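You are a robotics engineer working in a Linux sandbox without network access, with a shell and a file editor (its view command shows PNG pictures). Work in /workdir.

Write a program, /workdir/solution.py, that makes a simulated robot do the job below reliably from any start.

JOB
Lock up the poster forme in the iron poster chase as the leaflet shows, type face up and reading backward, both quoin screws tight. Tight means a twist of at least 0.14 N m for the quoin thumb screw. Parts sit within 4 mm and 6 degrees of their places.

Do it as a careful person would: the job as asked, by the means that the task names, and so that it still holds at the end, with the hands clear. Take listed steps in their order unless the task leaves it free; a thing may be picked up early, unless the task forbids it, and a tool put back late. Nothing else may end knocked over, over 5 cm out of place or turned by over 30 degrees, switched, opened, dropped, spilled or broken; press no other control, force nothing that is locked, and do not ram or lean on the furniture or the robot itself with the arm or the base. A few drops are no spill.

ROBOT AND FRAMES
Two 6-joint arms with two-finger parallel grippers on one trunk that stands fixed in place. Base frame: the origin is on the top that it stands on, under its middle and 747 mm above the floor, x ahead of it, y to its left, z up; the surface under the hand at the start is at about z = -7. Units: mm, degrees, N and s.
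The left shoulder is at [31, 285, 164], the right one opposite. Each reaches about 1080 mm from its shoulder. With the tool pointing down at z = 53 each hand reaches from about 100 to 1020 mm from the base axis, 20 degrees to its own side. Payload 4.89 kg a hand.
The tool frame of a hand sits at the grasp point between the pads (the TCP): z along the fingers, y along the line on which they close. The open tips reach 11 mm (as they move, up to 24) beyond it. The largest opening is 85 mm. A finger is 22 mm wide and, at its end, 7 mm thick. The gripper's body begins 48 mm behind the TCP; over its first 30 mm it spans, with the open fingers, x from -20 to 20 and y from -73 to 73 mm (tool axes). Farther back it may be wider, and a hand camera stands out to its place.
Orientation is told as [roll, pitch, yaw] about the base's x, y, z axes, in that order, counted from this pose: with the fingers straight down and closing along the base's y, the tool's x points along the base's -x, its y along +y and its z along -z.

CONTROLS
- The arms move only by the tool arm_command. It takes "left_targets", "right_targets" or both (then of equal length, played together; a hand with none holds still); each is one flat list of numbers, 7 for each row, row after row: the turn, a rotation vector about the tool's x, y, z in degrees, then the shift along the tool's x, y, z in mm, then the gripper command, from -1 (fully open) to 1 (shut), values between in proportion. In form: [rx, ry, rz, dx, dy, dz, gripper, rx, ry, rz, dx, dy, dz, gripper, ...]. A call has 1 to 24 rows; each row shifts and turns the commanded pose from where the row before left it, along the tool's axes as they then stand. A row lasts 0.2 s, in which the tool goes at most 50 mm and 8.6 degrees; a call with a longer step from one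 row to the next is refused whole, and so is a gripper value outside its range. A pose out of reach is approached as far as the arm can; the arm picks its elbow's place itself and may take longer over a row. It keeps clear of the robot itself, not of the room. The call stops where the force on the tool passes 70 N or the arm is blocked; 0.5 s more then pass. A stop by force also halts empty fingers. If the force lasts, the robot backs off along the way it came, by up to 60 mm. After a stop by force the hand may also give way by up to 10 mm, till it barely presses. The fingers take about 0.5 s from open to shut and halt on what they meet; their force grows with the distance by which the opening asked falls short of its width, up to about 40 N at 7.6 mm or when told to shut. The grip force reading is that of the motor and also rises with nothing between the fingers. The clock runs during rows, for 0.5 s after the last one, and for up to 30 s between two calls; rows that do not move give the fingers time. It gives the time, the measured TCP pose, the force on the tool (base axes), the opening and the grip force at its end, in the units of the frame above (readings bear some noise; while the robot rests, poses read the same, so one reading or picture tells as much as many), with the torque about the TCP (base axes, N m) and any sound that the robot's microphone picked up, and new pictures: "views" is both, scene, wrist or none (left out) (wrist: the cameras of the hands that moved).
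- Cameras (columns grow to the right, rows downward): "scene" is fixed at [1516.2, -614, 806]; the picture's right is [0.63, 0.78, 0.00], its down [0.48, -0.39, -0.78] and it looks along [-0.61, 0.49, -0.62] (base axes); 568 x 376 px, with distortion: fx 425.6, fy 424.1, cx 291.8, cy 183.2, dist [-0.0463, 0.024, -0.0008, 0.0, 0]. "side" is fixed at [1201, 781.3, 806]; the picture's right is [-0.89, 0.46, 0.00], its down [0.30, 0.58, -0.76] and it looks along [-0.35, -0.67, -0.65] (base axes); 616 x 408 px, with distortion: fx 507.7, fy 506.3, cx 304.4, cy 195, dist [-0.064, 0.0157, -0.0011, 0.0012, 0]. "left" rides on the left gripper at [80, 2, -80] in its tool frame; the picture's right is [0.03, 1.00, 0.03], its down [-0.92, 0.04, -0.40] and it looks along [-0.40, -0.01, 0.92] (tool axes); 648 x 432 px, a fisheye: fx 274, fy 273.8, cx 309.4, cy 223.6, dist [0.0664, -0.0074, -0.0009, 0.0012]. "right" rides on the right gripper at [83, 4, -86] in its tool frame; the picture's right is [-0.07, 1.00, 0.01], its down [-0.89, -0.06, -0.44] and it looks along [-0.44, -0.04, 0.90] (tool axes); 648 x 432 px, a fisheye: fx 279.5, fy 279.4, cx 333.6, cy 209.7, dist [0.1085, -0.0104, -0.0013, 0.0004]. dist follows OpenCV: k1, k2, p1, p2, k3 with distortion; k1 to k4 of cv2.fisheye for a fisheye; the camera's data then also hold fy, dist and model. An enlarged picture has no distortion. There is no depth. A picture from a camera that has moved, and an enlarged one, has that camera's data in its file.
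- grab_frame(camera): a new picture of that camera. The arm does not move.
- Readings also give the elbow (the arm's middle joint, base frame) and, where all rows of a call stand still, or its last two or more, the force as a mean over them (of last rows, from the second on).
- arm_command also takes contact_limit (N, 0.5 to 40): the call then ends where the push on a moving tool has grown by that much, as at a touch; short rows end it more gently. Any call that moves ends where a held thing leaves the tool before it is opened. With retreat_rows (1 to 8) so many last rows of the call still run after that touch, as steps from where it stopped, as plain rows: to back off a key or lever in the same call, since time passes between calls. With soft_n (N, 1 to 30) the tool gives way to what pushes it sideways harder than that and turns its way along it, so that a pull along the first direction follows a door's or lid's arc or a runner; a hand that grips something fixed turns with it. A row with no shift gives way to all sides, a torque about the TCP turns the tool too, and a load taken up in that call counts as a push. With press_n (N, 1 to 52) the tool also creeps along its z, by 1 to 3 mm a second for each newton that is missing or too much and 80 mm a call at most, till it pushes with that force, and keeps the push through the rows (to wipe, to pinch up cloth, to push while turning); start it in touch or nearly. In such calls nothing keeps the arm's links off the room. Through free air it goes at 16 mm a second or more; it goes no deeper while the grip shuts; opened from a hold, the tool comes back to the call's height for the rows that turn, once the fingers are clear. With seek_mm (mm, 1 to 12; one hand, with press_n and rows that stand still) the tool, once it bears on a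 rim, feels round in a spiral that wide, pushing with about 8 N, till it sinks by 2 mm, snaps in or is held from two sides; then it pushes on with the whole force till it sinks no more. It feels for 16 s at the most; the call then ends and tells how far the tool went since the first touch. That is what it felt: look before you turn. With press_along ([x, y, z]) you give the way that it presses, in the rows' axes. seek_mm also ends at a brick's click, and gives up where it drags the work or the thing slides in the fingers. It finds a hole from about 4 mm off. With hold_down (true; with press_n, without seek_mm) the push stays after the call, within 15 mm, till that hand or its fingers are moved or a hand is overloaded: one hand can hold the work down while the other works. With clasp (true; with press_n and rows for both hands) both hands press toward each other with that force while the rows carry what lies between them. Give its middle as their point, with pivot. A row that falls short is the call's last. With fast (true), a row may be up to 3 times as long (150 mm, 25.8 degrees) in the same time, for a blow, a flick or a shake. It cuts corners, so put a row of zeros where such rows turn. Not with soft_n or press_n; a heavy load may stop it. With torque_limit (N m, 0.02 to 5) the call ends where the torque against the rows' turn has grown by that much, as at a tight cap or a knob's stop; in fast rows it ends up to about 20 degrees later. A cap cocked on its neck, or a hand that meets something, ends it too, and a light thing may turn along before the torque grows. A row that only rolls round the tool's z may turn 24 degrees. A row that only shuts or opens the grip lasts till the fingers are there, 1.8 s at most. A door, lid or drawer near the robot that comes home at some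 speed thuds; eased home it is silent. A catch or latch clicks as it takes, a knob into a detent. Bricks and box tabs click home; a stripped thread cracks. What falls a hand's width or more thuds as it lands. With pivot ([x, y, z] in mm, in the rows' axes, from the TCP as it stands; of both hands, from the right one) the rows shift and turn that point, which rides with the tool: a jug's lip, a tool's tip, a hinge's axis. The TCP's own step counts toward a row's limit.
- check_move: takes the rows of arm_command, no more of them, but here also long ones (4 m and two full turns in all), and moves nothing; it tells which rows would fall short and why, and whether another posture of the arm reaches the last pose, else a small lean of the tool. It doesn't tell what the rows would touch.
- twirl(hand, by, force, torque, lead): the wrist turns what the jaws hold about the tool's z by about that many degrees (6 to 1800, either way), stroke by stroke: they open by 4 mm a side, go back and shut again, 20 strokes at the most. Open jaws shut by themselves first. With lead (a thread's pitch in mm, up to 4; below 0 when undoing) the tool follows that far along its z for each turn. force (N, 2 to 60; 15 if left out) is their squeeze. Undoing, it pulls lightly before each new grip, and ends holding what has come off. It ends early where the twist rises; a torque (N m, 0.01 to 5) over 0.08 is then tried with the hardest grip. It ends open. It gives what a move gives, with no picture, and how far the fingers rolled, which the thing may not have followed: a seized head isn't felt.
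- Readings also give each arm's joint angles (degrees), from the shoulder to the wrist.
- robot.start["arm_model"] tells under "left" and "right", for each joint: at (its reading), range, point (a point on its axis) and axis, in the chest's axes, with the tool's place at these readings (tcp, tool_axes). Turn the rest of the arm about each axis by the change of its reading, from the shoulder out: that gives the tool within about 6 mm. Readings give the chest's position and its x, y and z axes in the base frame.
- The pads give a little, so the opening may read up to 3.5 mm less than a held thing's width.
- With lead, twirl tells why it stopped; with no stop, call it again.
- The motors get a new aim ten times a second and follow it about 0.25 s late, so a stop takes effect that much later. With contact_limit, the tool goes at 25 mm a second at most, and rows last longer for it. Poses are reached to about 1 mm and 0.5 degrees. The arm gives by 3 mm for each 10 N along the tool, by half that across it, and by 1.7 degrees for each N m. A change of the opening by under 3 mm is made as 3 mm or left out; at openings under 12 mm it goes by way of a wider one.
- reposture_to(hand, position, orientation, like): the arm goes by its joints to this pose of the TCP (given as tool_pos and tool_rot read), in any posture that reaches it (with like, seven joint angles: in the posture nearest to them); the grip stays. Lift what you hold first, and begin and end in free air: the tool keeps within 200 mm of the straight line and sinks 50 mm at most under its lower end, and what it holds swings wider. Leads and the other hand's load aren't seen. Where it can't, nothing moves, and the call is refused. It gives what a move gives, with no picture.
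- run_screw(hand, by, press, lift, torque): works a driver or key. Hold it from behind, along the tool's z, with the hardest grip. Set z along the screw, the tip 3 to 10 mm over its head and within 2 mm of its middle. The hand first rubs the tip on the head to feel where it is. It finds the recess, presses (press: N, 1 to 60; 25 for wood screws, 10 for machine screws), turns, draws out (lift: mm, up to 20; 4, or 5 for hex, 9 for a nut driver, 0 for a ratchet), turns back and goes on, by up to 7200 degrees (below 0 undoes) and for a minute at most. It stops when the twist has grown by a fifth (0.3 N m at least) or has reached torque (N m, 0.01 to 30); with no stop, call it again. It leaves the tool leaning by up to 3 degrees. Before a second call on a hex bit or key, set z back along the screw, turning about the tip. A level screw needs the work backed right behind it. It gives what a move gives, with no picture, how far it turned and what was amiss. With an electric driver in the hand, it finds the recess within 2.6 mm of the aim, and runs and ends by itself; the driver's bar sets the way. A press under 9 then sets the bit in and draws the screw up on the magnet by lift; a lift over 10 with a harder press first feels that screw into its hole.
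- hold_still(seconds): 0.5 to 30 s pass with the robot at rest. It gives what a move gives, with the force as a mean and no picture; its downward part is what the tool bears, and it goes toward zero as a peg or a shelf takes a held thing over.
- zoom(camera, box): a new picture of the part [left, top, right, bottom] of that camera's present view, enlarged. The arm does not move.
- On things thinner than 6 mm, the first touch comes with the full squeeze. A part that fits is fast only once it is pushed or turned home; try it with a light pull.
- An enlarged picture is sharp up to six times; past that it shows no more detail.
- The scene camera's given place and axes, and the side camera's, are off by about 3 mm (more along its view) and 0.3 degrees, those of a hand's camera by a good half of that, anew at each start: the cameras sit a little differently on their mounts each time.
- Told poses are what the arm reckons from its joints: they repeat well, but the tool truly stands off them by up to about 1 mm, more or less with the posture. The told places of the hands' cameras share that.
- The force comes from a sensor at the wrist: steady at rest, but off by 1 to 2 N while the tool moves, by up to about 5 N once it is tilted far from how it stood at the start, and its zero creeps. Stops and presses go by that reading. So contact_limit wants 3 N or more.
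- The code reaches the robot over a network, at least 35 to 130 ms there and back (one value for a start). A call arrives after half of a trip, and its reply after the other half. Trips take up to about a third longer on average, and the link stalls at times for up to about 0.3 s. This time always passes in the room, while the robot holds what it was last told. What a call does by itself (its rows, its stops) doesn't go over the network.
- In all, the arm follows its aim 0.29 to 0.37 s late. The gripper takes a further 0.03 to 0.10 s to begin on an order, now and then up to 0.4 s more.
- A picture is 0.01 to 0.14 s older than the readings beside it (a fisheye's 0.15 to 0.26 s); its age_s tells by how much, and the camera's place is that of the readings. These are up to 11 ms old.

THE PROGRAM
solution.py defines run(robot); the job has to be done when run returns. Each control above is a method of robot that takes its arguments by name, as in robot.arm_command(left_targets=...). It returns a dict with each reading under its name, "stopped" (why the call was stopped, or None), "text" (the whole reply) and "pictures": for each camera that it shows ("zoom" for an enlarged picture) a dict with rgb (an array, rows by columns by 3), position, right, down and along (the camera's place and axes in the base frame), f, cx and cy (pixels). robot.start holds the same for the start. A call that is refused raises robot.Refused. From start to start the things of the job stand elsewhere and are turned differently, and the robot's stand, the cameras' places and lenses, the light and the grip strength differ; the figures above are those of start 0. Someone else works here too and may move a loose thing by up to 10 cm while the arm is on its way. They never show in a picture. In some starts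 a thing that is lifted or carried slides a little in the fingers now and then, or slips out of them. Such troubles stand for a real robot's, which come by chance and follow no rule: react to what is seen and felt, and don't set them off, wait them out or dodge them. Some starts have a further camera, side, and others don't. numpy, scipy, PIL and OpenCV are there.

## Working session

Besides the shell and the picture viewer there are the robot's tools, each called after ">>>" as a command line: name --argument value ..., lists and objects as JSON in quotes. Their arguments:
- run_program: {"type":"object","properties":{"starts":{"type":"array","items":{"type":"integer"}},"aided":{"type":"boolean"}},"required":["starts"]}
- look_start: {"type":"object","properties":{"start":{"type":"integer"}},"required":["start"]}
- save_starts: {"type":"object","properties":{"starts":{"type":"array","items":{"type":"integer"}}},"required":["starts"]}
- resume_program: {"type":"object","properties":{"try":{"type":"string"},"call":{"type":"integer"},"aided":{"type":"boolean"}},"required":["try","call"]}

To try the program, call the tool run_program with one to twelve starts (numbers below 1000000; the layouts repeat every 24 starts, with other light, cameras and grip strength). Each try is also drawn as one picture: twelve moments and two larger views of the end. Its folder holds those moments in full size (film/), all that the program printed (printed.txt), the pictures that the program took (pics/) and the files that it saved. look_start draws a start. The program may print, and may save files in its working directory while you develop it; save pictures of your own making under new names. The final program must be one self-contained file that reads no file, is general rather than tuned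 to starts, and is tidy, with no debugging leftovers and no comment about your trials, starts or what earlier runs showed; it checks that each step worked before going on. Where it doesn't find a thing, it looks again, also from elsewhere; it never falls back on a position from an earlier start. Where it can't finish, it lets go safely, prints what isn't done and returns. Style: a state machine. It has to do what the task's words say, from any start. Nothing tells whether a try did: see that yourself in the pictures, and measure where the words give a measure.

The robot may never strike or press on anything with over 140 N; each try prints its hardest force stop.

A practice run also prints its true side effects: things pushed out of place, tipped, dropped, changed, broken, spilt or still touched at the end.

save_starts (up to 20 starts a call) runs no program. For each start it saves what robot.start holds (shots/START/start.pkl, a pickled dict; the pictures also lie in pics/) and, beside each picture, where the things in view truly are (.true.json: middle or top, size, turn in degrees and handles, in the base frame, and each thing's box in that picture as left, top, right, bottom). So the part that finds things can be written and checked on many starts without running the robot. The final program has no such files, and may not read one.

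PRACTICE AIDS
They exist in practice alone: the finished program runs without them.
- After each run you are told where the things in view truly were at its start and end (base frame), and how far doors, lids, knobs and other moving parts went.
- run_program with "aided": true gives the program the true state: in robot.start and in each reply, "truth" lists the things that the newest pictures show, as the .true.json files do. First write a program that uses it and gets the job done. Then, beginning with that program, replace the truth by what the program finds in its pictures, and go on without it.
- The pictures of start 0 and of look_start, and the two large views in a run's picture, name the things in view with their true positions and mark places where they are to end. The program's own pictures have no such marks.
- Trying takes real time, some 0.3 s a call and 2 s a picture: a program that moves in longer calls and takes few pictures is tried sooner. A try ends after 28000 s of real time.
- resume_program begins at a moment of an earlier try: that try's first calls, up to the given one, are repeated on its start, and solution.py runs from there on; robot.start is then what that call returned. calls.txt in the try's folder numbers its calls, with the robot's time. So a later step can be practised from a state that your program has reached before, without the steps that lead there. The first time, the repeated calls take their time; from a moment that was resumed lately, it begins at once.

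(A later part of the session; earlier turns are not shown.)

>>> run_program --starts '[1,6,9,3]'

```text
start 1: the program ran to its end; ended at 1477 s after 769 calls; force stops 0; side effects: none; picture: runs/025_start1/film.png
truly, at the start (base frame, mm): poster letter p middle [766.0, -447.0, 5.0], turned -128.0 degrees; poster letter r middle [671.0, -424.0, 5.0], turned 149.0 degrees; poster letter i middle [584.0, -414.0, 5.0], turned 16.0 degrees; poster letter n middle [925.0, -373.0, 5.0], turned -164.0 degrees; poster letter t middle [871.0, -471.0, 5.0], turned -175.0 degrees; poster letter s middle [608.0, -338.0, 5.0], turned -81.0 degrees; poster letter a middle [767.0, -316.0, 5.0], turned 176.0 degrees; poster letter l middle [884.0, -215.0, 5.0], turned -127.0 degrees; poster letter e middle [837.0, -326.0, 5.0], turned -10.0 degrees; beech furniture stick middle [715.0, 73.0, 1.0], turned -94.0 degrees; beech furniture stick middle [765.0, 91.0, 1.0], turned -82.0 degrees; brass rule middle [711.0, -590.0, 5.0], turned -30.0 degrees; red side stick middle [662.0, 193.0, 1.0], turned 102.0 degrees; steel quoin middle [989.0, -84.0, 5.0], turned 120.0 degrees; steel quoin middle [654.0, 369.0, 5.0], turned 164.0 degrees; quoin thumb screw middle [868.0, -128.0, 7.0], turned -48.0 degrees
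truly, at the end (base frame, mm): poster letter p middle [661.0, -111.0, 17.0], turned 86.0 degrees; poster letter r middle [658.0, -143.0, 17.0], turned 86.0 degrees; poster letter i middle [656.0, -168.0, 17.0], turned -94.0 degrees; poster letter n middle [655.0, -194.0, 17.0], turned 86.0 degrees; poster letter t middle [652.0, -226.0, 17.0], turned 86.0 degrees; poster letter s middle [725.0, -118.0, 17.0], turned 86.0 degrees; poster letter a middle [723.0, -157.0, 17.0], turned 86.0 degrees; poster letter l middle [720.0, -194.0, 17.0], turned 86.0 degrees; poster letter e middle [717.0, -228.0, 17.0], turned 86.0 degrees; beech furniture stick middle [757.0, -175.0, 14.0], turned -94.0 degrees; beech furniture stick middle [621.0, -165.0, 14.0], turned -94.0 degrees; brass rule middle [689.0, -170.0, 17.0], turned 86.0 degrees; red side stick middle [707.0, -88.0, 14.0], turned 175.0 degrees; steel quoin middle [777.0, -177.0, 18.0], turned 85.0 degrees; steel quoin middle [709.0, -69.0, 18.0], turned -5.0 degrees; quoin thumb screw middle [777.0, -177.0, 30.0], turned -41.0 degrees
locked {}

start 6: the program ran to its end; ended at 1228 s after 710 calls; force stops 0; side effects: none; picture: runs/025_start6/film.png
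truly, at the start (base frame, mm): poster letter p middle [663.0, -458.0, 2.0], turned -123.0 degrees; poster letter r middle [974.0, 11.0, 2.0], turned -100.0 degrees; poster letter i middle [683.0, -180.0, 2.0], turned 137.0 degrees; poster letter n middle [920.0, -300.0, 2.0], turned 72.0 degrees; poster letter t middle [857.0, -155.0, 2.0], turned -111.0 degrees; poster letter s middle [679.0, -327.0, 2.0], turned -150.0 degrees; poster letter a middle [765.0, -157.0, 2.0], turned -136.0 degrees; poster letter l middle [753.0, -431.0, 2.0], turned -121.0 degrees; poster letter e middle [943.0, -137.0, 2.0], turned 99.0 degrees; beech furniture stick middle [817.0, 297.0, -2.0], turned 83.0 degrees; beech furniture stick middle [742.0, 300.0, -2.0], turned 71.0 degrees; brass rule middle [950.0, 136.0, 2.0], turned 40.0 degrees; red side stick middle [668.0, 278.0, -2.0], turned 86.0 degrees; steel quoin middle [995.0, 323.0, 2.0], turned -148.0 degrees; steel quoin middle [820.0, -388.0, 2.0], turned 86.0 degrees; quoin thumb screw middle [955.0, 420.0, 3.0], turned 143.0 degrees
truly, at the end (base frame, mm): poster letter p middle [718.0, 86.0, 13.0], turned 88.0 degrees; poster letter r middle [717.0, 56.0, 13.0], turned 88.0 degrees; poster letter i middle [717.0, 33.0, 13.0], turned -92.0 degrees; poster letter n middle [716.0, 9.0, 13.0], turned 88.0 degrees; poster letter t middle [715.0, -21.0, 13.0], turned 88.0 degrees; poster letter s middle [781.0, 82.0, 13.0], turned 88.0 degrees; poster letter a middle [778.0, 46.0, 13.0], turned 89.0 degrees; poster letter l middle [777.0, 11.0, 13.0], turned 89.0 degrees; poster letter e middle [777.0, -21.0, 13.0], turned 88.0 degrees; beech furniture stick middle [684.0, 35.0, 10.0], turned -92.0 degrees; beech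 furniture stick middle [843.0, 256.0, -2.0], turned -76.0 degrees; brass rule middle [747.0, 33.0, 13.0], turned 89.0 degrees; red side stick middle [668.0, 278.0, -2.0], turned 86.0 degrees; steel quoin middle [962.0, 389.0, 2.0], turned -164.0 degrees; steel quoin middle [820.0, -388.0, 2.0], turned 86.0 degrees; quoin thumb screw middle [955.0, 420.0, 3.0], turned 143.0 degrees
Not done: the beech stick is not in its place {6: 1, 11: 12}

start 9: the program ran to its end; ended at 1303 s after 752 calls; force stops 0; side effects: none; picture: runs/025_start9/film.png
truly, at the start (base frame, mm): poster letter p middle [340.0, -228.0, 7.0], turned 91.0 degrees; poster letter r middle [204.0, -398.0, 7.0], turned 176.0 degrees; poster letter i middle [304.0, -334.0, 7.0], turned -1.0 degrees; poster letter n middle [509.0, -456.0, 7.0], turned -139.0 degrees; poster letter t middle [246.0, -296.0, 7.0], turned 11.0 degrees; poster letter s middle [227.0, -196.0, 7.0], turned -74.0 degrees; poster letter a middle [385.0, -305.0, 7.0], turned -173.0 degrees; poster letter l middle [388.0, -433.0, 7.0], turned 102.0 degrees; poster letter e middle [390.0, -159.0, 7.0], turned -58.0 degrees; beech furniture stick middle [971.0, -325.0, 3.0], turned -17.0 degrees; beech furniture stick middle [655.0, -469.0, 3.0], turned -71.0 degrees; brass rule middle [819.0, -319.0, 7.0], turned 19.0 degrees; red side stick middle [845.0, -126.0, 3.0], turned 4.0 degrees; steel quoin middle [881.0, -411.0, 7.0], turned 169.0 degrees; steel quoin middle [108.0, -284.0, 7.0], turned -35.0 degrees; quoin thumb screw middle [769.0, -172.0, 9.0], turned 133.0 degrees
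truly, at the end (base frame, mm): poster letter p middle [597.0, -198.0, 18.0], turned 4.0 degrees; poster letter r middle [569.0, -200.0, 18.0], turned 4.0 degrees; poster letter i middle [547.0, -202.0, 18.0], turned 4.0 degrees; poster letter n middle [524.0, -203.0, 18.0], turned 4.0 degrees; poster letter t middle [495.0, -205.0, 18.0], turned 4.0 degrees; poster letter s middle [599.0, -255.0, 18.0], turned 4.0 degrees; poster letter a middle [564.0, -258.0, 18.0], turned 4.0 degrees; poster letter l middle [532.0, -260.0, 18.0], turned 4.0 degrees; poster letter e middle [501.0, -262.0, 18.0], turned 4.0 degrees; beech furniture stick middle [553.0, -290.0, 15.0], turned 4.0 degrees; beech furniture stick middle [545.0, -171.0, 15.0], turned 4.0 degrees; brass rule middle [549.0, -230.0, 18.0], turned 4.0 degrees; red side stick middle [623.0, -236.0, 15.0], turned 93.0 degrees; steel quoin middle [554.0, -308.0, 18.0], turned -177.0 degrees; steel quoin middle [640.0, -235.0, 18.0], turned -87.0 degrees; quoin thumb screw middle [640.0, -235.0, 29.0], turned -129.0 degrees
locked {2: 1, 14: 2}

start 3: the program ran to its end; ended at 513 s after 318 calls; force stops 0; side effects: none; picture: runs/025_start3/film.png
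truly, at the start (base frame, mm): poster letter p middle [905.0, -445.0, 9.0], turned 137.0 degrees; poster letter r middle [696.0, -293.0, 9.0], turned -7.0 degrees; poster letter i middle [815.0, -258.0, 9.0], turned 97.0 degrees; poster letter n middle [954.0, -318.0, 9.0], turned -137.0 degrees; poster letter t middle [800.0, -472.0, 9.0], turned -17.0 degrees; poster letter s middle [678.0, -369.0, 9.0], turned -63.0 degrees; poster letter a middle [974.0, -159.0, 9.0], turned -81.0 degrees; poster letter l middle [776.0, -321.0, 9.0], turned 5.0 degrees; poster letter e middle [983.0, -467.0, 9.0], turned -13.0 degrees; beech furniture stick middle [886.0, 147.0, 5.0], turned 90.0 degrees; beech furniture stick middle [998.0, 333.0, 5.0], turned 6.0 degrees; brass rule middle [834.0, 142.0, 9.0], turned 84.0 degrees; red side stick middle [762.0, 121.0, 5.0], turned -83.0 degrees; steel quoin middle [1041.0, -40.0, 9.0], turned 83.0 degrees; steel quoin middle [784.0, -593.0, 9.0], turned -37.0 degrees; quoin thumb screw middle [841.0, 390.0, 11.0], turned 126.0 degrees
truly, at the end (base frame, mm): poster letter p middle [751.0, -71.0, 21.0], turned 83.0 degrees; poster letter r middle [748.0, -101.0, 21.0], turned 83.0 degrees; poster letter i middle [746.0, -125.0, 21.0], turned -97.0 degrees; poster letter n middle [743.0, -149.0, 21.0], turned 83.0 degrees; poster letter t middle [739.0, -179.0, 21.0], turned 83.0 degrees; poster letter s middle [678.0, -369.0, 9.0], turned -63.0 degrees; poster letter a middle [974.0, -159.0, 9.0], turned -81.0 degrees; poster letter l middle [776.0, -321.0, 9.0], turned 5.0 degrees; poster letter e middle [983.0, -467.0, 9.0], turned -13.0 degrees; beech furniture stick middle [886.0, 147.0, 5.0], turned 90.0 degrees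; beech furniture stick middle [712.0, -121.0, 17.0], turned -97.0 degrees; brass rule middle [679.0, 86.0, 12.0], turned -22.0 degrees; red side stick middle [762.0, 121.0, 5.0], turned -83.0 degrees; steel quoin middle [1041.0, -40.0, 9.0], turned 83.0 degrees; steel quoin middle [784.0, -593.0, 9.0], turned -37.0 degrees; quoin thumb screw middle [841.0, 390.0, 11.0], turned 126.0 degrees
Not done: the rule is not in its place {2: 1, 6: 10}
```

```bash
cd /workdir && grep -v "lead" runs/025_start1/log.txt | tail -75; grep -n "Setback\|!!" runs/025_start*/log.txt | cut -c1-260
```

```text
  see I 0.84 moved -0.1 -0.0 -0.0 at -0.5 0.2
  see R 0.79 moved -0.1 0.1 0.0 at -0.6 0.1
  see P 0.82 moved -0.1 -0.0 0.0 at -0.3 0.2
  see rule 0.71 moved 0.2 -0.4 -0.0 at 0.1 0.5
  see E 0.82 moved 0.0 0.1 -0.0 at -0.2 0.0
  see L 0.85 moved 0.1 -0.0 -0.0 at -0.1 -0.1
  see A 0.75 moved 0.0 0.1 0.0 at 0.1 -0.0
  see S 0.82 moved 0.0 -0.0 0.1 at 0.6 -0.1
  see beech stick 0.89 moved -0.1 -1.8 -0.1 at 0.0 0.2
  see side stick 0.86 moved -1.0 0.5 -0.0 at 0.7 0.2
  see quoin 0.84 moved -0.9 0.2 0.0 at -0.1 1.2
  see quoin 0.85 moved -0.6 0.4 -0.0 at 0.8 -0.4
[643] PLAN screw t 952.3
  screw right 0 0 in
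  see screw 0.80 moved 1.4 0.2 0.0 at 55.2 -89.0
  grip 26.0 26.0 38.0 err 0.6 -0.2 -0.5 F 0.8 0.8 0.9 lean 0
  hold -0.5 -0.4 0.8 r 0.0 0.1 0.0 0.95 0.88 0.88 0.64 0.67
  hold -0.3 -0.1 0.4 r -0.0 -0.3 0.0 0.90 0.81 0.81 0.69 0.64
  lowered -1.7 off -0.4 -0.5 -1.7 F 0.4 0.8 0.2
  sunk -0.7 -4.3 -9.2
  see screw 0.89 moved 3.1 -1.3 0.0 at -1.1 -3.2
[666] PLAN screw t 1004.0
  screw right 1 0 in
  see screw 0.92 moved 0.0 0.1 0.0 at -1.0 -3.2
  grip 26.0 26.0 39.6 err 1.0 -0.2 -0.1 F 0.2 1.7 1.4 lean 0
  hold -0.4 -0.0 1.2 r 0.0 0.2 0.0 0.92 0.85 0.85 0.68 0.73
  hold -0.6 0.4 0.5 r -0.0 -0.1 0.0 0.89 0.81 0.81 0.69 0.68
  lowered -1.4 off -0.2 -0.9 -1.4 F 0.6 0.0 0.7
  sunk 2.8 0.0 -8.4
  see screw 0.87 moved 1.3 2.1 0.0 at 2.1 -1.1
[689] PLAN screw t 1045.7
  screw left 1 0 in
  see screw 0.83 moved 0.6 -0.4 0.0 at 144.8 -97.4
  grip 26.0 25.2 35.7 err 0.3 0.2 0.0 F 0.5 0.5 0.0 lean 0
  hold -0.9 -0.0 0.6 r -0.0 -0.4 -0.0 0.85 0.76 0.76 0.69 0.62
  hold -0.2 -0.2 0.3 r 0.0 -0.5 0.0 0.91 0.83 0.83 0.73 0.57
  lowered -1.5 off 0.2 0.0 -1.5 F 0.4 0.8 -0.6
  !! 710 the left tool went since the first touch: [2.1, -2.9, 0.1] stopped in row 3 (left hand): it sank and bears again, or is held from two sides; the commanded pose is now the measured one
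  sunk -2.9 -2.5 -9.1
  see screw 0.85 moved 1.1 -1.9 0.0 at -1.8 -1.3
[714] TIGHTEN screw t 1083.3
  see screw 0.88 moved -0.2 -2.3 0.0 at -0.1 -1.1
  twirl None 720.0 0.1 -0.6 -1.8 38.8
  twirl None 720.0 -0.4 -0.5 -3.4 38.8
  !! 725 fingers rolled: 696.0 strokes: 7 stopped: the twist at the wrist rose to the torque asked for
  twirl the twist at the wrist rose to the torque asked for 696.0 -0.5 0.6 -4.8 38.8
  twist 0.235 -4.8 26.0
[734] TIGHTEN screw t 1268.2
  see screw 0.85 moved -0.0 0.9 0.0 at -0.9 -1.2
  twirl None 720.0 1.1 -0.4 -0.7 38.4
  twirl None 720.0 -0.6 1.1 -1.7 38.4
  !! 747 fingers rolled: 687.0 strokes: 7 stopped: the twist at the wrist rose to the torque asked for
  twirl the twist at the wrist rose to the torque asked for 687.0 0.8 0.2 -2.4 37.6
  twist 0.145 -0.7 26.0
  twist 0.435 1.2 26.0
[759] INSPECT None t 1458.7
  see beech stick 0.82 moved 0.0 0.1 -0.0 at -0.0 0.7
  see T 0.80 moved -0.0 0.0 0.1 at -0.4 0.2
  see N 0.78 moved 0.0 0.0 0.0 at -0.4 0.2
  see I 0.85 moved 0.0 0.0 -0.1 at -0.5 0.2
  see R 0.80 moved -0.0 0.1 -0.2 at -0.5 0.2
  see P 0.83 moved -0.0 0.1 -0.0 at -0.3 0.2
  see rule 0.73 moved -0.0 -0.0 -0.0 at 0.1 0.6
  see E 0.80 moved -0.0 0.5 -0.3 at 0.4 0.1
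  see L 0.82 moved -0.0 0.6 0.0 at 0.6 -0.0
  see A 0.79 moved -0.0 0.7 0.0 at 0.8 0.0
  see S 0.85 moved -0.0 0.2 -0.0 at 0.8 -0.1
  see beech stick 0.76 moved 0.5 -0.1 0.1 at -0.1 -0.3
  see side stick 0.84 moved 0.8 0.8 -1.0 at -0.1 -0.7
  see quoin 0.87 moved 1.2 -0.4 -1.2 at -0.4 0.0
  see quoin 0.88 moved 0.8 -0.7 -0.6 at -0.1 0.3
  see screw 0.85 moved -0.0 -0.3 0.0 at -0.4 -1.1
  see screw 0.75 moved -0.1 0.3 0.0 at -0.6 -1.0
[765] LEAVE None t 1467.9
The forme is locked up.
runs/025_start1/log.txt:261:  !! 710 the left tool went since the first touch: [2.1, -2.9, 0.1] stopped in row 3 (left hand): it sank and bears again, or is held from two sides; the commanded pose is now the measured one
runs/025_start1/log.txt:268:  !! 725 fingers rolled: 696.0 strokes: 7 stopped: the twist at the wrist rose to the torque asked for
runs/025_start1/log.txt:275:  !! 747 fingers rolled: 687.0 strokes: 7 stopped: the twist at the wrist rose to the torque asked for
runs/025_start3/log.txt:42:Setback: the letter N is not where it was.
runs/025_start3/log.txt:108:Setback: the left arm has no free way.
runs/025_start3/log.txt:112:Setback: the right arm has no free way.
runs/025_start3/log.txt:116:Setback: the right arm has no free way.
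runs/025_start3/log.txt:120:Setback: the right arm has no free way.
runs/025_start3/log.txt:124:Setback: the right arm has no free way.
runs/025_start3/log.txt:128:Setback: the right arm has no free way.
runs/025_start3/log.txt:132:Setback: the right arm has no free way.
runs/025_start3/log.txt:136:Setback: the right arm has no free way.
runs/025_start3/log.txt:140:Setback: the right arm has no free way.
runs/025_start3/log.txt:144:Setback: the right arm has no free way.
runs/025_start6/log.txt:168:Setback: there is no room round the rule.
runs/025_start6/log.txt:255:Setback: the side stick is out of reach.
runs/025_start6/log.txt:258:Setback: the side stick is out of reach.
runs/025_start6/log.txt:261:Setback: the side stick is out of reach.
runs/025_start9/log.txt:35:Setback: the letter N lies the other way round.
runs/025_start9/log.txt:206:  !! 587 stopped in row 11 (right hand): the held thing left the tool; the commanded pose is now the measured one
runs/025_start9/log.txt:207:Setback: the quoin has slipped out of the jaws.
runs/025_start9/log.txt:231:  !! 610 stopped in row 13 (right hand): the held thing left the tool; the commanded pose is now the measured one
runs/025_start9/log.txt:232:Setback: the quoin has slipped out of the jaws.
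runs/025_start9/log.txt:304:  !! 714 fingers rolled: 633.0 strokes: 6 stopped: the twist at the wrist rose to the torque asked for
runs/025_start9/log.txt:311:  !! 733 fingers rolled: 616.0 strokes: 6 stopped: the twist at the wrist rose to the torque asked for
```

View /workdir/runs/025_start1/film.png

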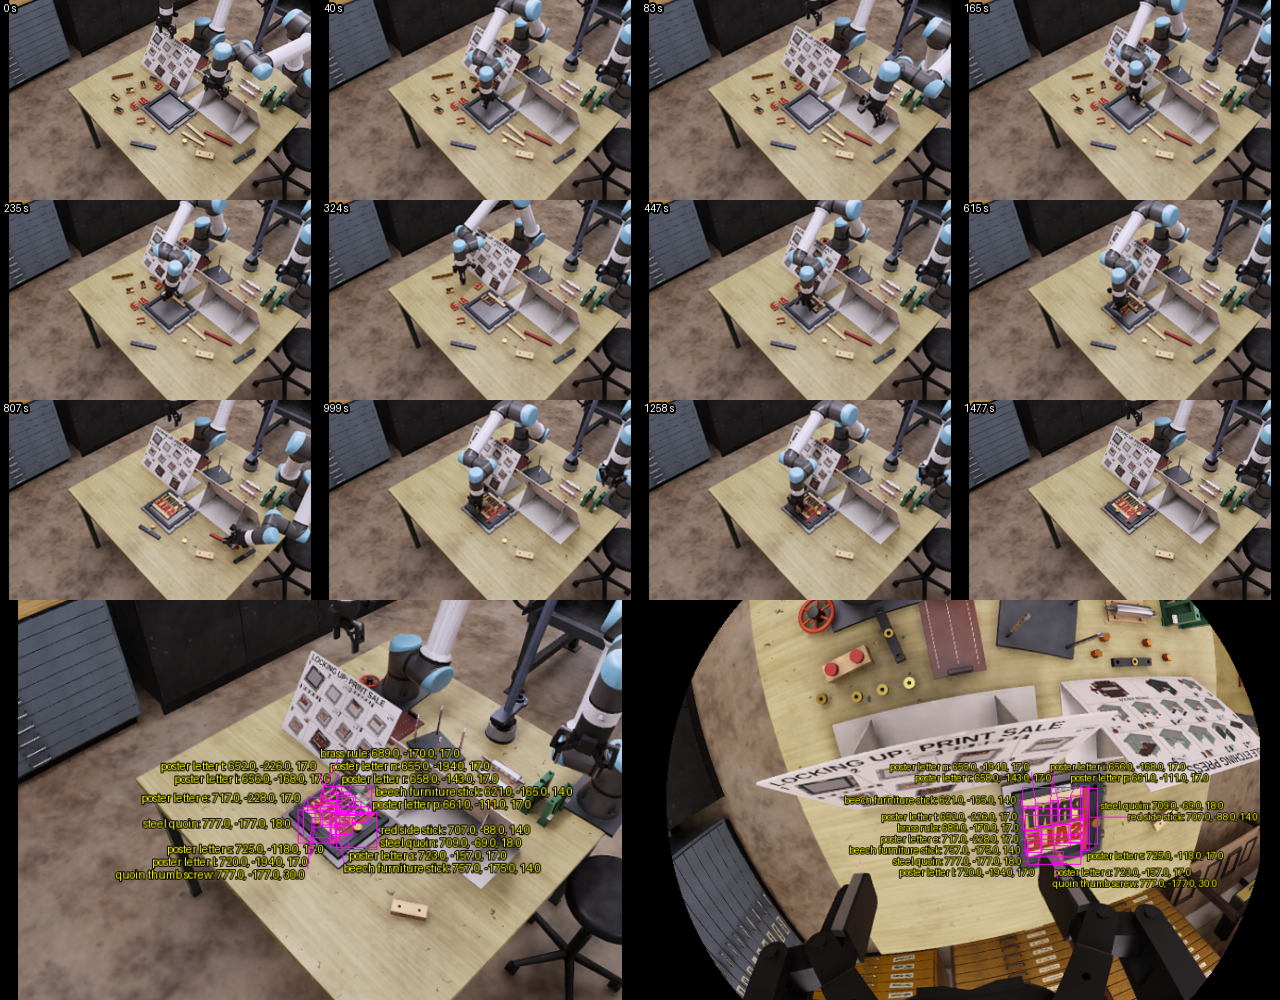

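```bash
cd /workdir && sed -n 36,48p runs/025_start3/log.txt; echo ...; sed -n 92,116p runs/025_start3/log.txt; tail -5 runs/025_start3/log.txt; echo; sed -n 160,175p runs/025_start6/log.txt; echo ...; sed -n 225,265p runs/025_start6/log.txt; grep swept runs/025_start*/log.txt
```

```text
  pushed True open 0 18.7 18.2 F 0.6 0.1 -0.3
  see T 0.82 moved -0.1 0.2 -0.2 at 1.3 0.2
[137] PLAN N t 241.3
  N right 35 9 in
  lead -0.46 -0.46 0.00
  see N -0.46 moved -5.7 -0.1 -7.8 at -144.5 -225.7
Setback: the letter N is not where it was.
[140] RECOVER N t 244.5
[141] SEARCH N t 246.2
  see I 0.84 moved -0.6 -0.2 -0.1 at -124.8 -85.4
  see P 0.77 moved -0.5 -0.2 -0.3 at -354.2 -196.1
  see E 0.77 moved -0.3 -0.2 0.2 at -260.0 -215.4
  see A 0.76 moved -0.4 0.4 0.6 at -22.3 -170.5
...
  hold 0.2 -0.3 0.1 r 0.0 -0.3 0.0 0.85 0.77 0.77 0.45 0.39
  lowered 0.4 off 0.8 -0.6 0.4 F 0.5 -0.3 0.8
  slid -1.0 -16.4 1.4 F -0.2 2.0 -0.8
  see P 0.79 moved 0.2 -0.1 0.4 at -1.1 -16.7
[275] PUSH P t 433.0
  pushed True open 0 18.7 17.9 F 1.3 0.2 0.5
  see P 0.73 moved 0.6 0.2 -0.6 at -0.9 -0.5
[284] PLAN rule t 447.6
  rule left 413 16 stage
  see rule 0.89 moved 0.2 0.6 0.2 at 275.1 -28.0
  grip 11.8 11.5 56.4 err 0.7 0.2 0.5 F -0.2 -2.4 1.1 lean 0
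  hold -0.1 -0.6 -3.4 r -0.1 1.8 0.0 0.75 0.77 0.76 0.70 0.56
  hold 0.5 -0.2 0.1 r -0.0 -0.2 0.0 0.81 0.73 0.72 0.67 0.65
  lowered 6.5 off -0.3 0.5 6.5 F -1.7 -1.9 -1.1
[302] PLAN rule t 478.4
  rule right 67 27 in
Setback: the left arm has no free way.
[302] RECOVER rule t 478.4
[304] PLAN rule t 482.3
  rule right 67 27 in
Setback: the right arm has no free way.
[305] RECOVER rule t 486.5
[306] PLAN rule t 488.9
  rule right 67 27 in
Setback: the right arm has no free way.
[313] PLAN rule t 505.2
  rule right 67 27 in
Setback: the right arm has no free way.
[313] LEAVE rule t 505.2
Not done: the rule is not in its place; the letter E is not in its place; the letter L is not in its place; the letter A is not in its place; the letter S is not in its place; the beech stick is not in its place; the side stick is not in its place; the quoin is not in its place; the quoin is not in its place; the screw is not in its place; the screw is not in its place; a screw is not tight; a screw is not tight.

  see A 0.88 moved -0.2 -0.3 0.1 at -202.5 6.1
  found 878 -89 -11 45 1.00
[444] RAKE None t 739.6
  hold -0.0 -0.0 0.3 r 0.1 0.2 -0.0 0.96 0.88 0.88 0.53 0.68
  lowered -0.4 off -1.1 0.9 -0.4 F -1.8 -1.4 -0.8
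[454] PLAN rule t 760.4
  rule right 46 9 in
  see rule 0.76 moved 0.4 1.0 -0.2 at -116.4 -135.4
Setback: there is no room round the rule.
[458] RECOVER rule t 769.5
[459] PLAN rule t 771.2
  rule right 83 30 in
  see rule 0.79 moved 0.2 0.2 0.1 at -116.1 -135.7
  grip 11.6 11.5 90.7 err -0.1 -0.2 0.3 F -0.4 -1.1 0.0 lean 0
  hold -0.3 0.0 -0.1 r 0.2 0.0 -0.1 0.86 0.78 0.78 0.53 0.45
  hold 0.0 -0.0 0.9 r -0.3 1.0 -0.0 0.94 0.86 0.85 0.50 0.54
...
  grip 48.4 48.3 77.3 err -0.7 -0.6 0.4 F -0.4 -0.4 0.8 lean 0
  hold -0.0 0.0 -0.3 r 0.0 0.3 0.2 0.83 0.75 0.75 0.50 0.43
  hold 0.2 -0.3 -0.3 r 0.2 -0.2 0.1 0.90 0.82 0.83 0.61 0.45
  lowered 0.5 off -0.6 -0.8 0.5 F -0.7 -0.7 0.6
  slid -0.4 -16.5 1.3 F -0.6 0.4 -0.4
  see A 0.82 moved 0.9 0.3 0.4 at -0.2 -17.4
[634] PUSH A t 1017.9
  pushed False open 0 19.5 22.3 F -0.4 -0.1 0.2
  see A 0.78 moved 0.5 -0.5 -0.2 at -0.6 -0.5
[646] PLAN S t 1040.9
  S right 48 18 in
  lead 0.78 0.63 0.15
  see S 0.78 moved 1.5 0.5 -0.1 at -410.4 86.0
  grip 48.4 48.3 81.2 err -0.2 -0.5 0.1 F -1.2 -1.2 2.2 lean 0
  hold 0.1 -0.1 -0.2 r 0.2 0.3 0.3 0.87 0.79 0.79 0.51 0.41
  hold -0.1 -0.2 -0.0 r 0.2 -0.1 0.2 0.88 0.80 0.80 0.46 0.40
  lowered 0.4 off 0.2 -0.1 0.4 F -0.7 -1.3 0.6
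  slid -0.8 -15.3 1.5 F -0.7 0.3 0.0
  see S 0.78 moved 1.9 0.4 0.3 at -0.4 -17.2
[673] PUSH S t 1079.0
  pushed False open 0 19.2 22.2 F -0.5 0.3 0.2
  see S 0.78 moved 2.9 0.0 0.0 at -0.2 -2.9
[684] RAKE beech stick t 1101.3
  beech stick left 108 39 stage
  see beech stick 0.80 moved -0.7 -0.2 -0.1 at 252.2 79.7
  grip 16.4 16.4 70.7 err -0.6 0.3 -0.3 F -1.2 -1.1 -0.1 lean 0
  hold -0.2 -0.8 1.1 r 0.3 -0.7 0.3 0.75 0.66 0.66 0.42 0.34
  hold 0.4 0.1 -1.5 r -0.2 0.6 0.1 0.80 0.71 0.72 0.28 0.37
  lowered 0.6 off -0.2 0.6 0.6 F -1.1 1.1 -0.6
[705] RAKE beech stick t 1158.9
Setback: the side stick is out of reach.
[705] RECOVER beech stick t 1158.9
[706] RAKE beech stick t 1190.4
Setback: the side stick is out of reach.
[706] RECOVER beech stick t 1190.4
[706] RAKE beech stick t 1190.4
Setback: the side stick is out of reach.
[706] LEAVE beech stick t 1190.4
Not done: the beech stick is not in its place; the side stick is not in its place; the quoin is not in its place; the quoin is not in its place; the screw is not in its place; the screw is not in its place; a screw is not tight; a screw is not tight.
runs/025_start1/log.txt:  swept quoin right side stick 90 112 err -0.1 1.0 -0.6 to 900 -129 -89
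runs/025_start6/log.txt:  swept R left beech stick 106 144 err 0.8 0.6 0.5 to 902 -86 -138
runs/025_start6/log.txt:  swept rule left beech stick 96 144 err -0.3 0.5 -0.9 to 956 14 17
runs/025_start6/log.txt:  swept rule left beech stick 61 80 err -0.2 -0.7 0.4 to 954 -11 55
runs/025_start6/log.txt:  swept quoin left beech stick 72 96 err 36.2 -36.5 3.8 to 945 386 -174
runs/025_start6/log.txt:  swept quoin left beech stick 64 80 err 15.3 -26.4 3.5 to 958 390 -170
runs/025_start6/log.txt:  swept quoin left beech stick 46 64 err 0.3 -1.2 -0.2 to 951 387 -168
runs/025_start6/log.txt:  swept rule left beech stick 122 144 err -0.6 0.9 0.1 to 880 -91 46
```

```bash
cd /workdir && sed -n 30,40p runs/025_start9/log.txt; sed -n 196,275p runs/025_start9/log.txt | grep -v "see [A-Zbr] \|see beech\|see rule\|see side"; cat src/40_kinematics.py
```

```text
  see T 0.80 moved 0.5 0.0 0.3 at 1.0 -0.0
[121] PLAN N t 198.8
  N right 13 0 in
  lead 0.73 0.81 -0.08
  see N 0.81 moved -0.7 1.1 179.0 at -31.5 -250.9
Setback: the letter N lies the other way round.
[124] RECOVER N t 202.1
[125] PLAN N t 203.8
  N right 15 0 in
  lead 0.81 0.74 0.15
  see N 0.81 moved -1.0 -1.4 0.0 at -32.6 -252.2
  lowered 1.0 off 0.1 -0.2 1.0 F 0.6 0.5 -2.1
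  see quoin 0.89 moved 0.5 0.4 0.2 at 0.6 0.1
[566] PUSH side stick t 770.6
  pushed False open 32 4.6 7.0 F 4.4 0.7 -0.5
[575] PLAN quoin t 784.2
  quoin right 408 46 stage
  see quoin 0.87 moved -0.5 -0.1 0.1 at -14.1 534.4
  grip 18.5 18.9 33.9 err 0.6 0.7 1.6 F 2.7 6.3 6.8 lean 6
  hold 0.1 -0.5 -0.5 r 1.0 0.5 -0.5 0.94 0.85 0.81 0.63 0.56
  !! 587 stopped in row 11 (right hand): the held thing left the tool; the commanded pose is now the measured one
Setback: the quoin has slipped out of the jaws.
[587] RECOVER quoin t 803.9
[587] SEARCH quoin t 803.9
  found 111 -292 -4 -24 1.00
[590] INSPECT quoin t 806.9
  see quoin 0.90 moved -0.6 -0.2 0.0 at -0.1 -0.1
[596] PLAN quoin t 815.8
  quoin right 519 101 stage
  see quoin 0.85 moved -0.3 -0.2 0.1 at -22.2 531.4
  grip 18.5 19.6 33.0 err -0.1 0.2 0.9 F 2.4 5.0 2.2 lean 12
  hold 0.9 0.5 2.1 r 1.6 -13.2 1.3 0.53 0.62 0.72 0.86 0.37
  !! 610 stopped in row 13 (right hand): the held thing left the tool; the commanded pose is now the measured one
Setback: the quoin has slipped out of the jaws.
[610] RECOVER quoin t 839.2
[610] SEARCH quoin t 839.2
  found 99 -312 -4 -46 1.00
[613] INSPECT quoin t 842.0
  see quoin 0.90 moved -0.1 0.1 0.0 at -0.1 0.1
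[619] PLAN quoin t 850.8
  quoin right 422 53 stage
  see quoin 0.88 moved -0.2 0.1 0.2 at -41.4 544.5
  grip 18.5 18.5 34.9 err -0.5 -0.8 0.1 F 2.4 4.8 1.5 lean 0
  hold 0.3 1.0 2.0 r 1.6 -10.6 -0.7 0.63 0.66 0.88 0.80 0.41
  hold -3.5 0.2 1.5 r -0.5 -3.8 1.2 0.49 0.62 0.52 0.42 0.30
  lowered 1.9 off 0.2 -0.1 1.9 F 0.1 -3.2 -3.3
[637] PLAN quoin t 880.7
  quoin right 14 0 in
  see quoin 0.86 moved -2.2 0.4 -0.5 at 0.6 335.1
  grip 13.9 14.1 32.5 err -0.1 -0.0 -0.6 F 0.1 0.6 0.5 lean 0
  hold 0.8 0.3 -0.7 r 0.0 -0.8 -0.0 0.98 0.90 0.91 0.66 0.49
  hold -0.7 0.0 0.4 r 0.4 0.6 0.2 0.95 0.86 0.87 0.74 0.52
  lowered 0.8 off 0.0 -0.1 0.8 F 0.8 0.8 -2.3
  see quoin 0.82 moved 0.0 -0.0 0.2 at -0.1 0.0
[658] INSPECT screw t 906.1
# ----------------------------------------------------------------------------
# The arms' geometry. A posture is [swing of the arm, reach of its wrist,
# height of the TCP, outward tilt, sideways lean and roll of the tool].
# ----------------------------------------------------------------------------
DOWN = turn(Y * 180)
WIDE = 85.2
FINGER_WIDTH, FINGER_THICKNESS, TIP_THICKNESS, TIP_LENGTH = 22.0, 12.5, 7.0, 4.5
UPPER_ARM, FOREARM, WRIST_ASIDE, WRIST_AHEAD, TOOL_LENGTH = 425.0, 392.0, 134.0, 100.0, 242.0
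LIMITS = np.array([[-80, 60, -30, -50, -55, -170], [80, 815, 650, 70, 55, 170]])
EFFORT = np.array([12.0, 1.0, 1.0, 5.0, 5.0, 2.0])
PARKED = np.array([-12.0, 270.0, 420.0, 0.0, 0.0, 0.0])
TRUNK = Box.standing(130, 130, 0, 700)
BASES = [Box.standing(200, 200, -15, 100).at(shift([60, y, 0])) for y in (-420, 420)]


def tip_reach(opening):
    """How far the finger tips stand beyond the TCP."""
    return 57.15 * np.sqrt(1 - (opening / 114.3 - 0.1028) ** 2) - 32.85


def fingers(opening):
    """The ends of both fingers as boxes in the tool's frame."""
    tip, x = tip_reach(opening), FINGER_WIDTH / 2
    return [Box.between([-x, side * opening / 2, tip - top], [x, side * (opening / 2 + thickness), tip - bottom])
            for side in (-1, 1)
            for thickness, bottom, top in ((TIP_THICKNESS, 0, TIP_LENGTH), (FINGER_THICKNESS, TIP_LENGTH, 38))]


def hand_balls(opening):
    """The gripper above its fingers, with its camera, as rows of centre and radius in the tool's frame."""
    knuckle = opening / 2 + 18
    return np.array([[0, -knuckle, -38, 20], [0, knuckle, -38, 20], [0, -52, -66, 23], [0, 52, -66, 23],
                     [0, 0, -88, 42], [0, 0, -125, 45], [0, 0, -165, 45], [0, 0, -205, 42],
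                     [84, 2, -100, 30], [50, 0, -125, 25], [-48, 0, -85, 28]], float)


def gaps(balls, others):
    """For each set of balls, its least distance from the other balls."""
    apart = cdist(balls[..., :3].reshape(-1, 3), others[:, :3]) - others[:, 3]
    return (apart.min(1).reshape(balls.shape[:2]) - balls[..., 3]).min(1)


class Linkage:
    """Relates the postures of one arm, its tool's poses and the room that it takes up."""

    def __init__(self, side):
        self.inward = np.array([1, -side, 1])
        self.shoulder = np.array([60.0, 420.0 * side, 164.0])

    def axes(self, swing):
        cos, sin = np.cos(swing)[:, None], np.sin(swing)[:, None]
        return (cos * X + sin * Y) * self.inward, (cos * Y - sin * X) * self.inward

    def postures(self, poses):
        poses = np.reshape(poses, (-1, 4, 4))
        tool_x, tool_z = poses[:, :3, 0], poses[:, :3, 2]
        wrist = poses[:, :3, 3] - TOOL_LENGTH * tool_z - self.shoulder
        swing = np.radians(heading(wrist * self.inward)) - np.arcsin(np.minimum(WRIST_ASIDE / norm(wrist[:, :2]), 1))
        out, aside = self.axes(swing)
        tilt = np.arctan2((tool_z * out).sum(1), -tool_z[:, 2])
        lean = np.arcsin(np.clip((tool_z * aside).sum(1), -1, 1))
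        back = -np.cos(tilt)[:, None] * out - np.sin(tilt)[:, None] * Z
        roll = np.arctan2((np.cross(tool_z, back) * tool_x).sum(1), (back * tool_x).sum(1))
        reach = (wrist * out).sum(1) - WRIST_AHEAD * np.cos(tilt)
        return np.column_stack([np.degrees(swing), reach, poses[:, 2, 3], *np.degrees([tilt, lean, roll])])

    def joints(self, postures):
        """The tool's poses, and for each the first wrist joint and the arm's two level axes."""
        postures = np.reshape(postures, (-1, 6))
        out, aside = self.axes(np.radians(postures[:, 0]))
        tilt, lean, roll = np.radians(postures[:, 3:]).T[..., None]
        ahead = np.cos(tilt) * out + np.sin(tilt) * Z
        tool_z = np.cos(lean) * (np.sin(tilt) * out - np.cos(tilt) * Z) + np.sin(lean) * aside
        tool_x = -np.cos(roll) * ahead - np.sin(roll) * np.cross(tool_z, ahead)
        onward = WRIST_ASIDE * aside + WRIST_AHEAD * ahead + TOOL_LENGTH * tool_z
        wrist = self.shoulder + postures[:, 1:2] * out
        wrist[:, 2] = postures[:, 2] - onward[:, 2]
        poses = np.tile(np.eye(4), (len(postures), 1, 1))
        poses[:, :3] = np.stack([tool_x, np.cross(tool_z, tool_x), tool_z, wrist + onward], -1)
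        return poses, wrist, out, aside

    def poses(self, postures):
        return self.joints(postures)[0]

    def allows(self, postures):
        span = norm(self.joints(postures)[1] - self.shoulder)
        return ((postures > LIMITS[0]) & (postures < LIMITS[1])).all(1) & (span > 150) & (span < 811)

    def body(self, postures):
        """For each posture, the balls that fill the arm's upper and its lower half."""
        poses, wrist, out, aside = self.joints(postures)
        span = norm(wrist - self.shoulder)
        rise = np.arcsin((wrist[:, 2] - self.shoulder[2]) / span)
        rise += np.arccos(np.clip((span ** 2 + UPPER_ARM ** 2 - FOREARM ** 2) / (2 * span * UPPER_ARM), -1, 1))
        elbow = self.shoulder + UPPER_ARM * (np.cos(rise)[:, None] * out + np.sin(rise)[:, None] * Z)
        shoulder = np.broadcast_to(self.shoulder, wrist.shape)

        def rod(start, end, radius, count):
            return np.insert(np.linspace(start, end, count, axis=1), 3, radius, -1)

        upper = [rod(shoulder - 120 * Z, shoulder, 65, 3), rod(shoulder + 70 * aside, shoulder + 155 * aside, 60, 3),
                 rod(shoulder + 138 * aside, elbow + 138 * aside, 54, 12),
                 rod(elbow + 25 * aside, elbow + 147 * aside, 56, 6)]
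        second, third = wrist + WRIST_ASIDE * aside, poses[:, :3, 3] - TOOL_LENGTH * poses[:, :3, 2]
        lower = [rod(elbow + 7 * aside, wrist + 7 * aside, 41, 24), rod(wrist - 20 * aside, second, 43, 6),
                 rod(1.3 * second - 0.3 * third, third, 45, 5)]
        return np.hstack(upper), np.hstack(lower)


def placed_balls(poses, balls):
    centres = balls[:, :3] @ poses[:, :3, :3].transpose(0, 2, 1) + poses[:, None, :3, 3]
    return np.dstack([centres, np.broadcast_to(balls[:, 3], centres.shape[:2])])


@dataclass
class Space:
    """What one arm has to keep clear of: tall boxes, low boxes, the bench's top and the other arm."""
    linkage: Linkage
    tall: list
    low: list
    floor: float
    other: np.ndarray

    def arm_room(self, postures, opening=WIDE):
        """The least clearance of the arm and the gripper's body in each posture."""
        postures = np.reshape(postures, (-1, 6))
        possible, room = self.linkage.allows(postures), np.full(len(postures), -1e3)
        if possible.any():
            upper, lower = self.linkage.body(postures[possible])
            hand = placed_balls(self.linkage.poses(postures[possible]), hand_balls(opening))
            whole = np.hstack([upper[:, 8:], lower, hand])
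            own = norm(hand[:, :, None, :3] - upper[:, None, :16, :3]) - hand[:, :, None, 3] - upper[:, None, :16, 3]
            rooms = [own.min((1, 2)) - 8, gaps(whole[:, ::2], self.other) - 30,
                     (hand[..., 2] - hand[..., 3]).min(1) - self.floor]
            rooms += [(box.distance(whole[..., :3]) - whole[..., 3]).min(1) for box in self.tall]
            rooms += [(box.distance(hand[..., :3]) - hand[..., 3]).min(1) + 4 for box in self.low]
            room[possible] = np.min(rooms, 0)
        return room

    def tip_room(self, poses, boxes, spacing=11):
        """The least clearance, in each pose of the tool, of boxes that ride with it."""
        poses = np.reshape(poses, (-1, 4, 4))
        local = np.vstack([box.points(spacing) for box in boxes])
        points = placed_balls(poses, np.insert(local, 3, 0, 1))[..., :3]
        room = np.minimum(points[..., 2].min(1) - self.floor, 30)
        for box in (*self.tall, *self.low):
            near = box.distance(poses[:, :3, 3]) < norm(local).max() + 30
            if near.any():
                room[near] = np.minimum(room[near], box.distance(points[near]).min(1))
        return room

    def route(self, start, goal, opening, load=()):
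        """Postures that lead from one posture to another with room to spare, or None."""
        def room(postures):
            tips = self.tip_room(self.linkage.poses(postures), [*fingers(opening), *load])
            return np.column_stack([self.arm_room(postures, opening), tips])

        def leg(one, other):
            return np.linspace(one, other, int(norm((other - one) * EFFORT) / 12) + 2)

        wanted = np.minimum(room(np.array([start, goal])).min(0) - 1.5, [18, 10])
        stops = [start, goal]
        for end, roll, (pull, lift) in itertools.product(
                (start, goal), (start[5], goal[5]), ((0, 0), (6, 25), (30, 70), (-70, 40), (90, 180), (190, 330))):
            stops.append([*(end[:5] + [0, -pull, lift, 0, 0]), roll])
        chance = np.random.default_rng(0)
        for spread in np.linspace(0.2, 1.5, 30):
            stop = start + chance.random() * (goal - start) + spread * chance.normal(size=6) * [12, 110, 0, 6, 0, 30]
            stops.append(stop + [0, 0, spread * 250 * chance.random(), 0, 0, 0])
        stops = np.array(stops)
        stops = stops[(room(stops) >= wanted).all(1)]
        costs, checked = cdist(stops * EFFORT, stops * EFFORT) + 40, set()
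        for _ in range(300):
            before = dijkstra(costs, indices=0, return_predecessors=True)[1]
            if before[1] < 0:
                break
            chain = [(before[1], 1)]
            while chain[0][0]:
                chain.insert(0, (before[chain[0][0]], chain[0][0]))
            for one, other in chain:
                if (one, other) not in checked and (room(leg(stops[one], stops[other])) < wanted).any():
                    costs[one, other] = costs[other, one] = np.inf
                    break
                checked.add((one, other))
            else:
                return np.vstack([leg(stops[one], stops[other]) for one, other in chain])
        return None
```

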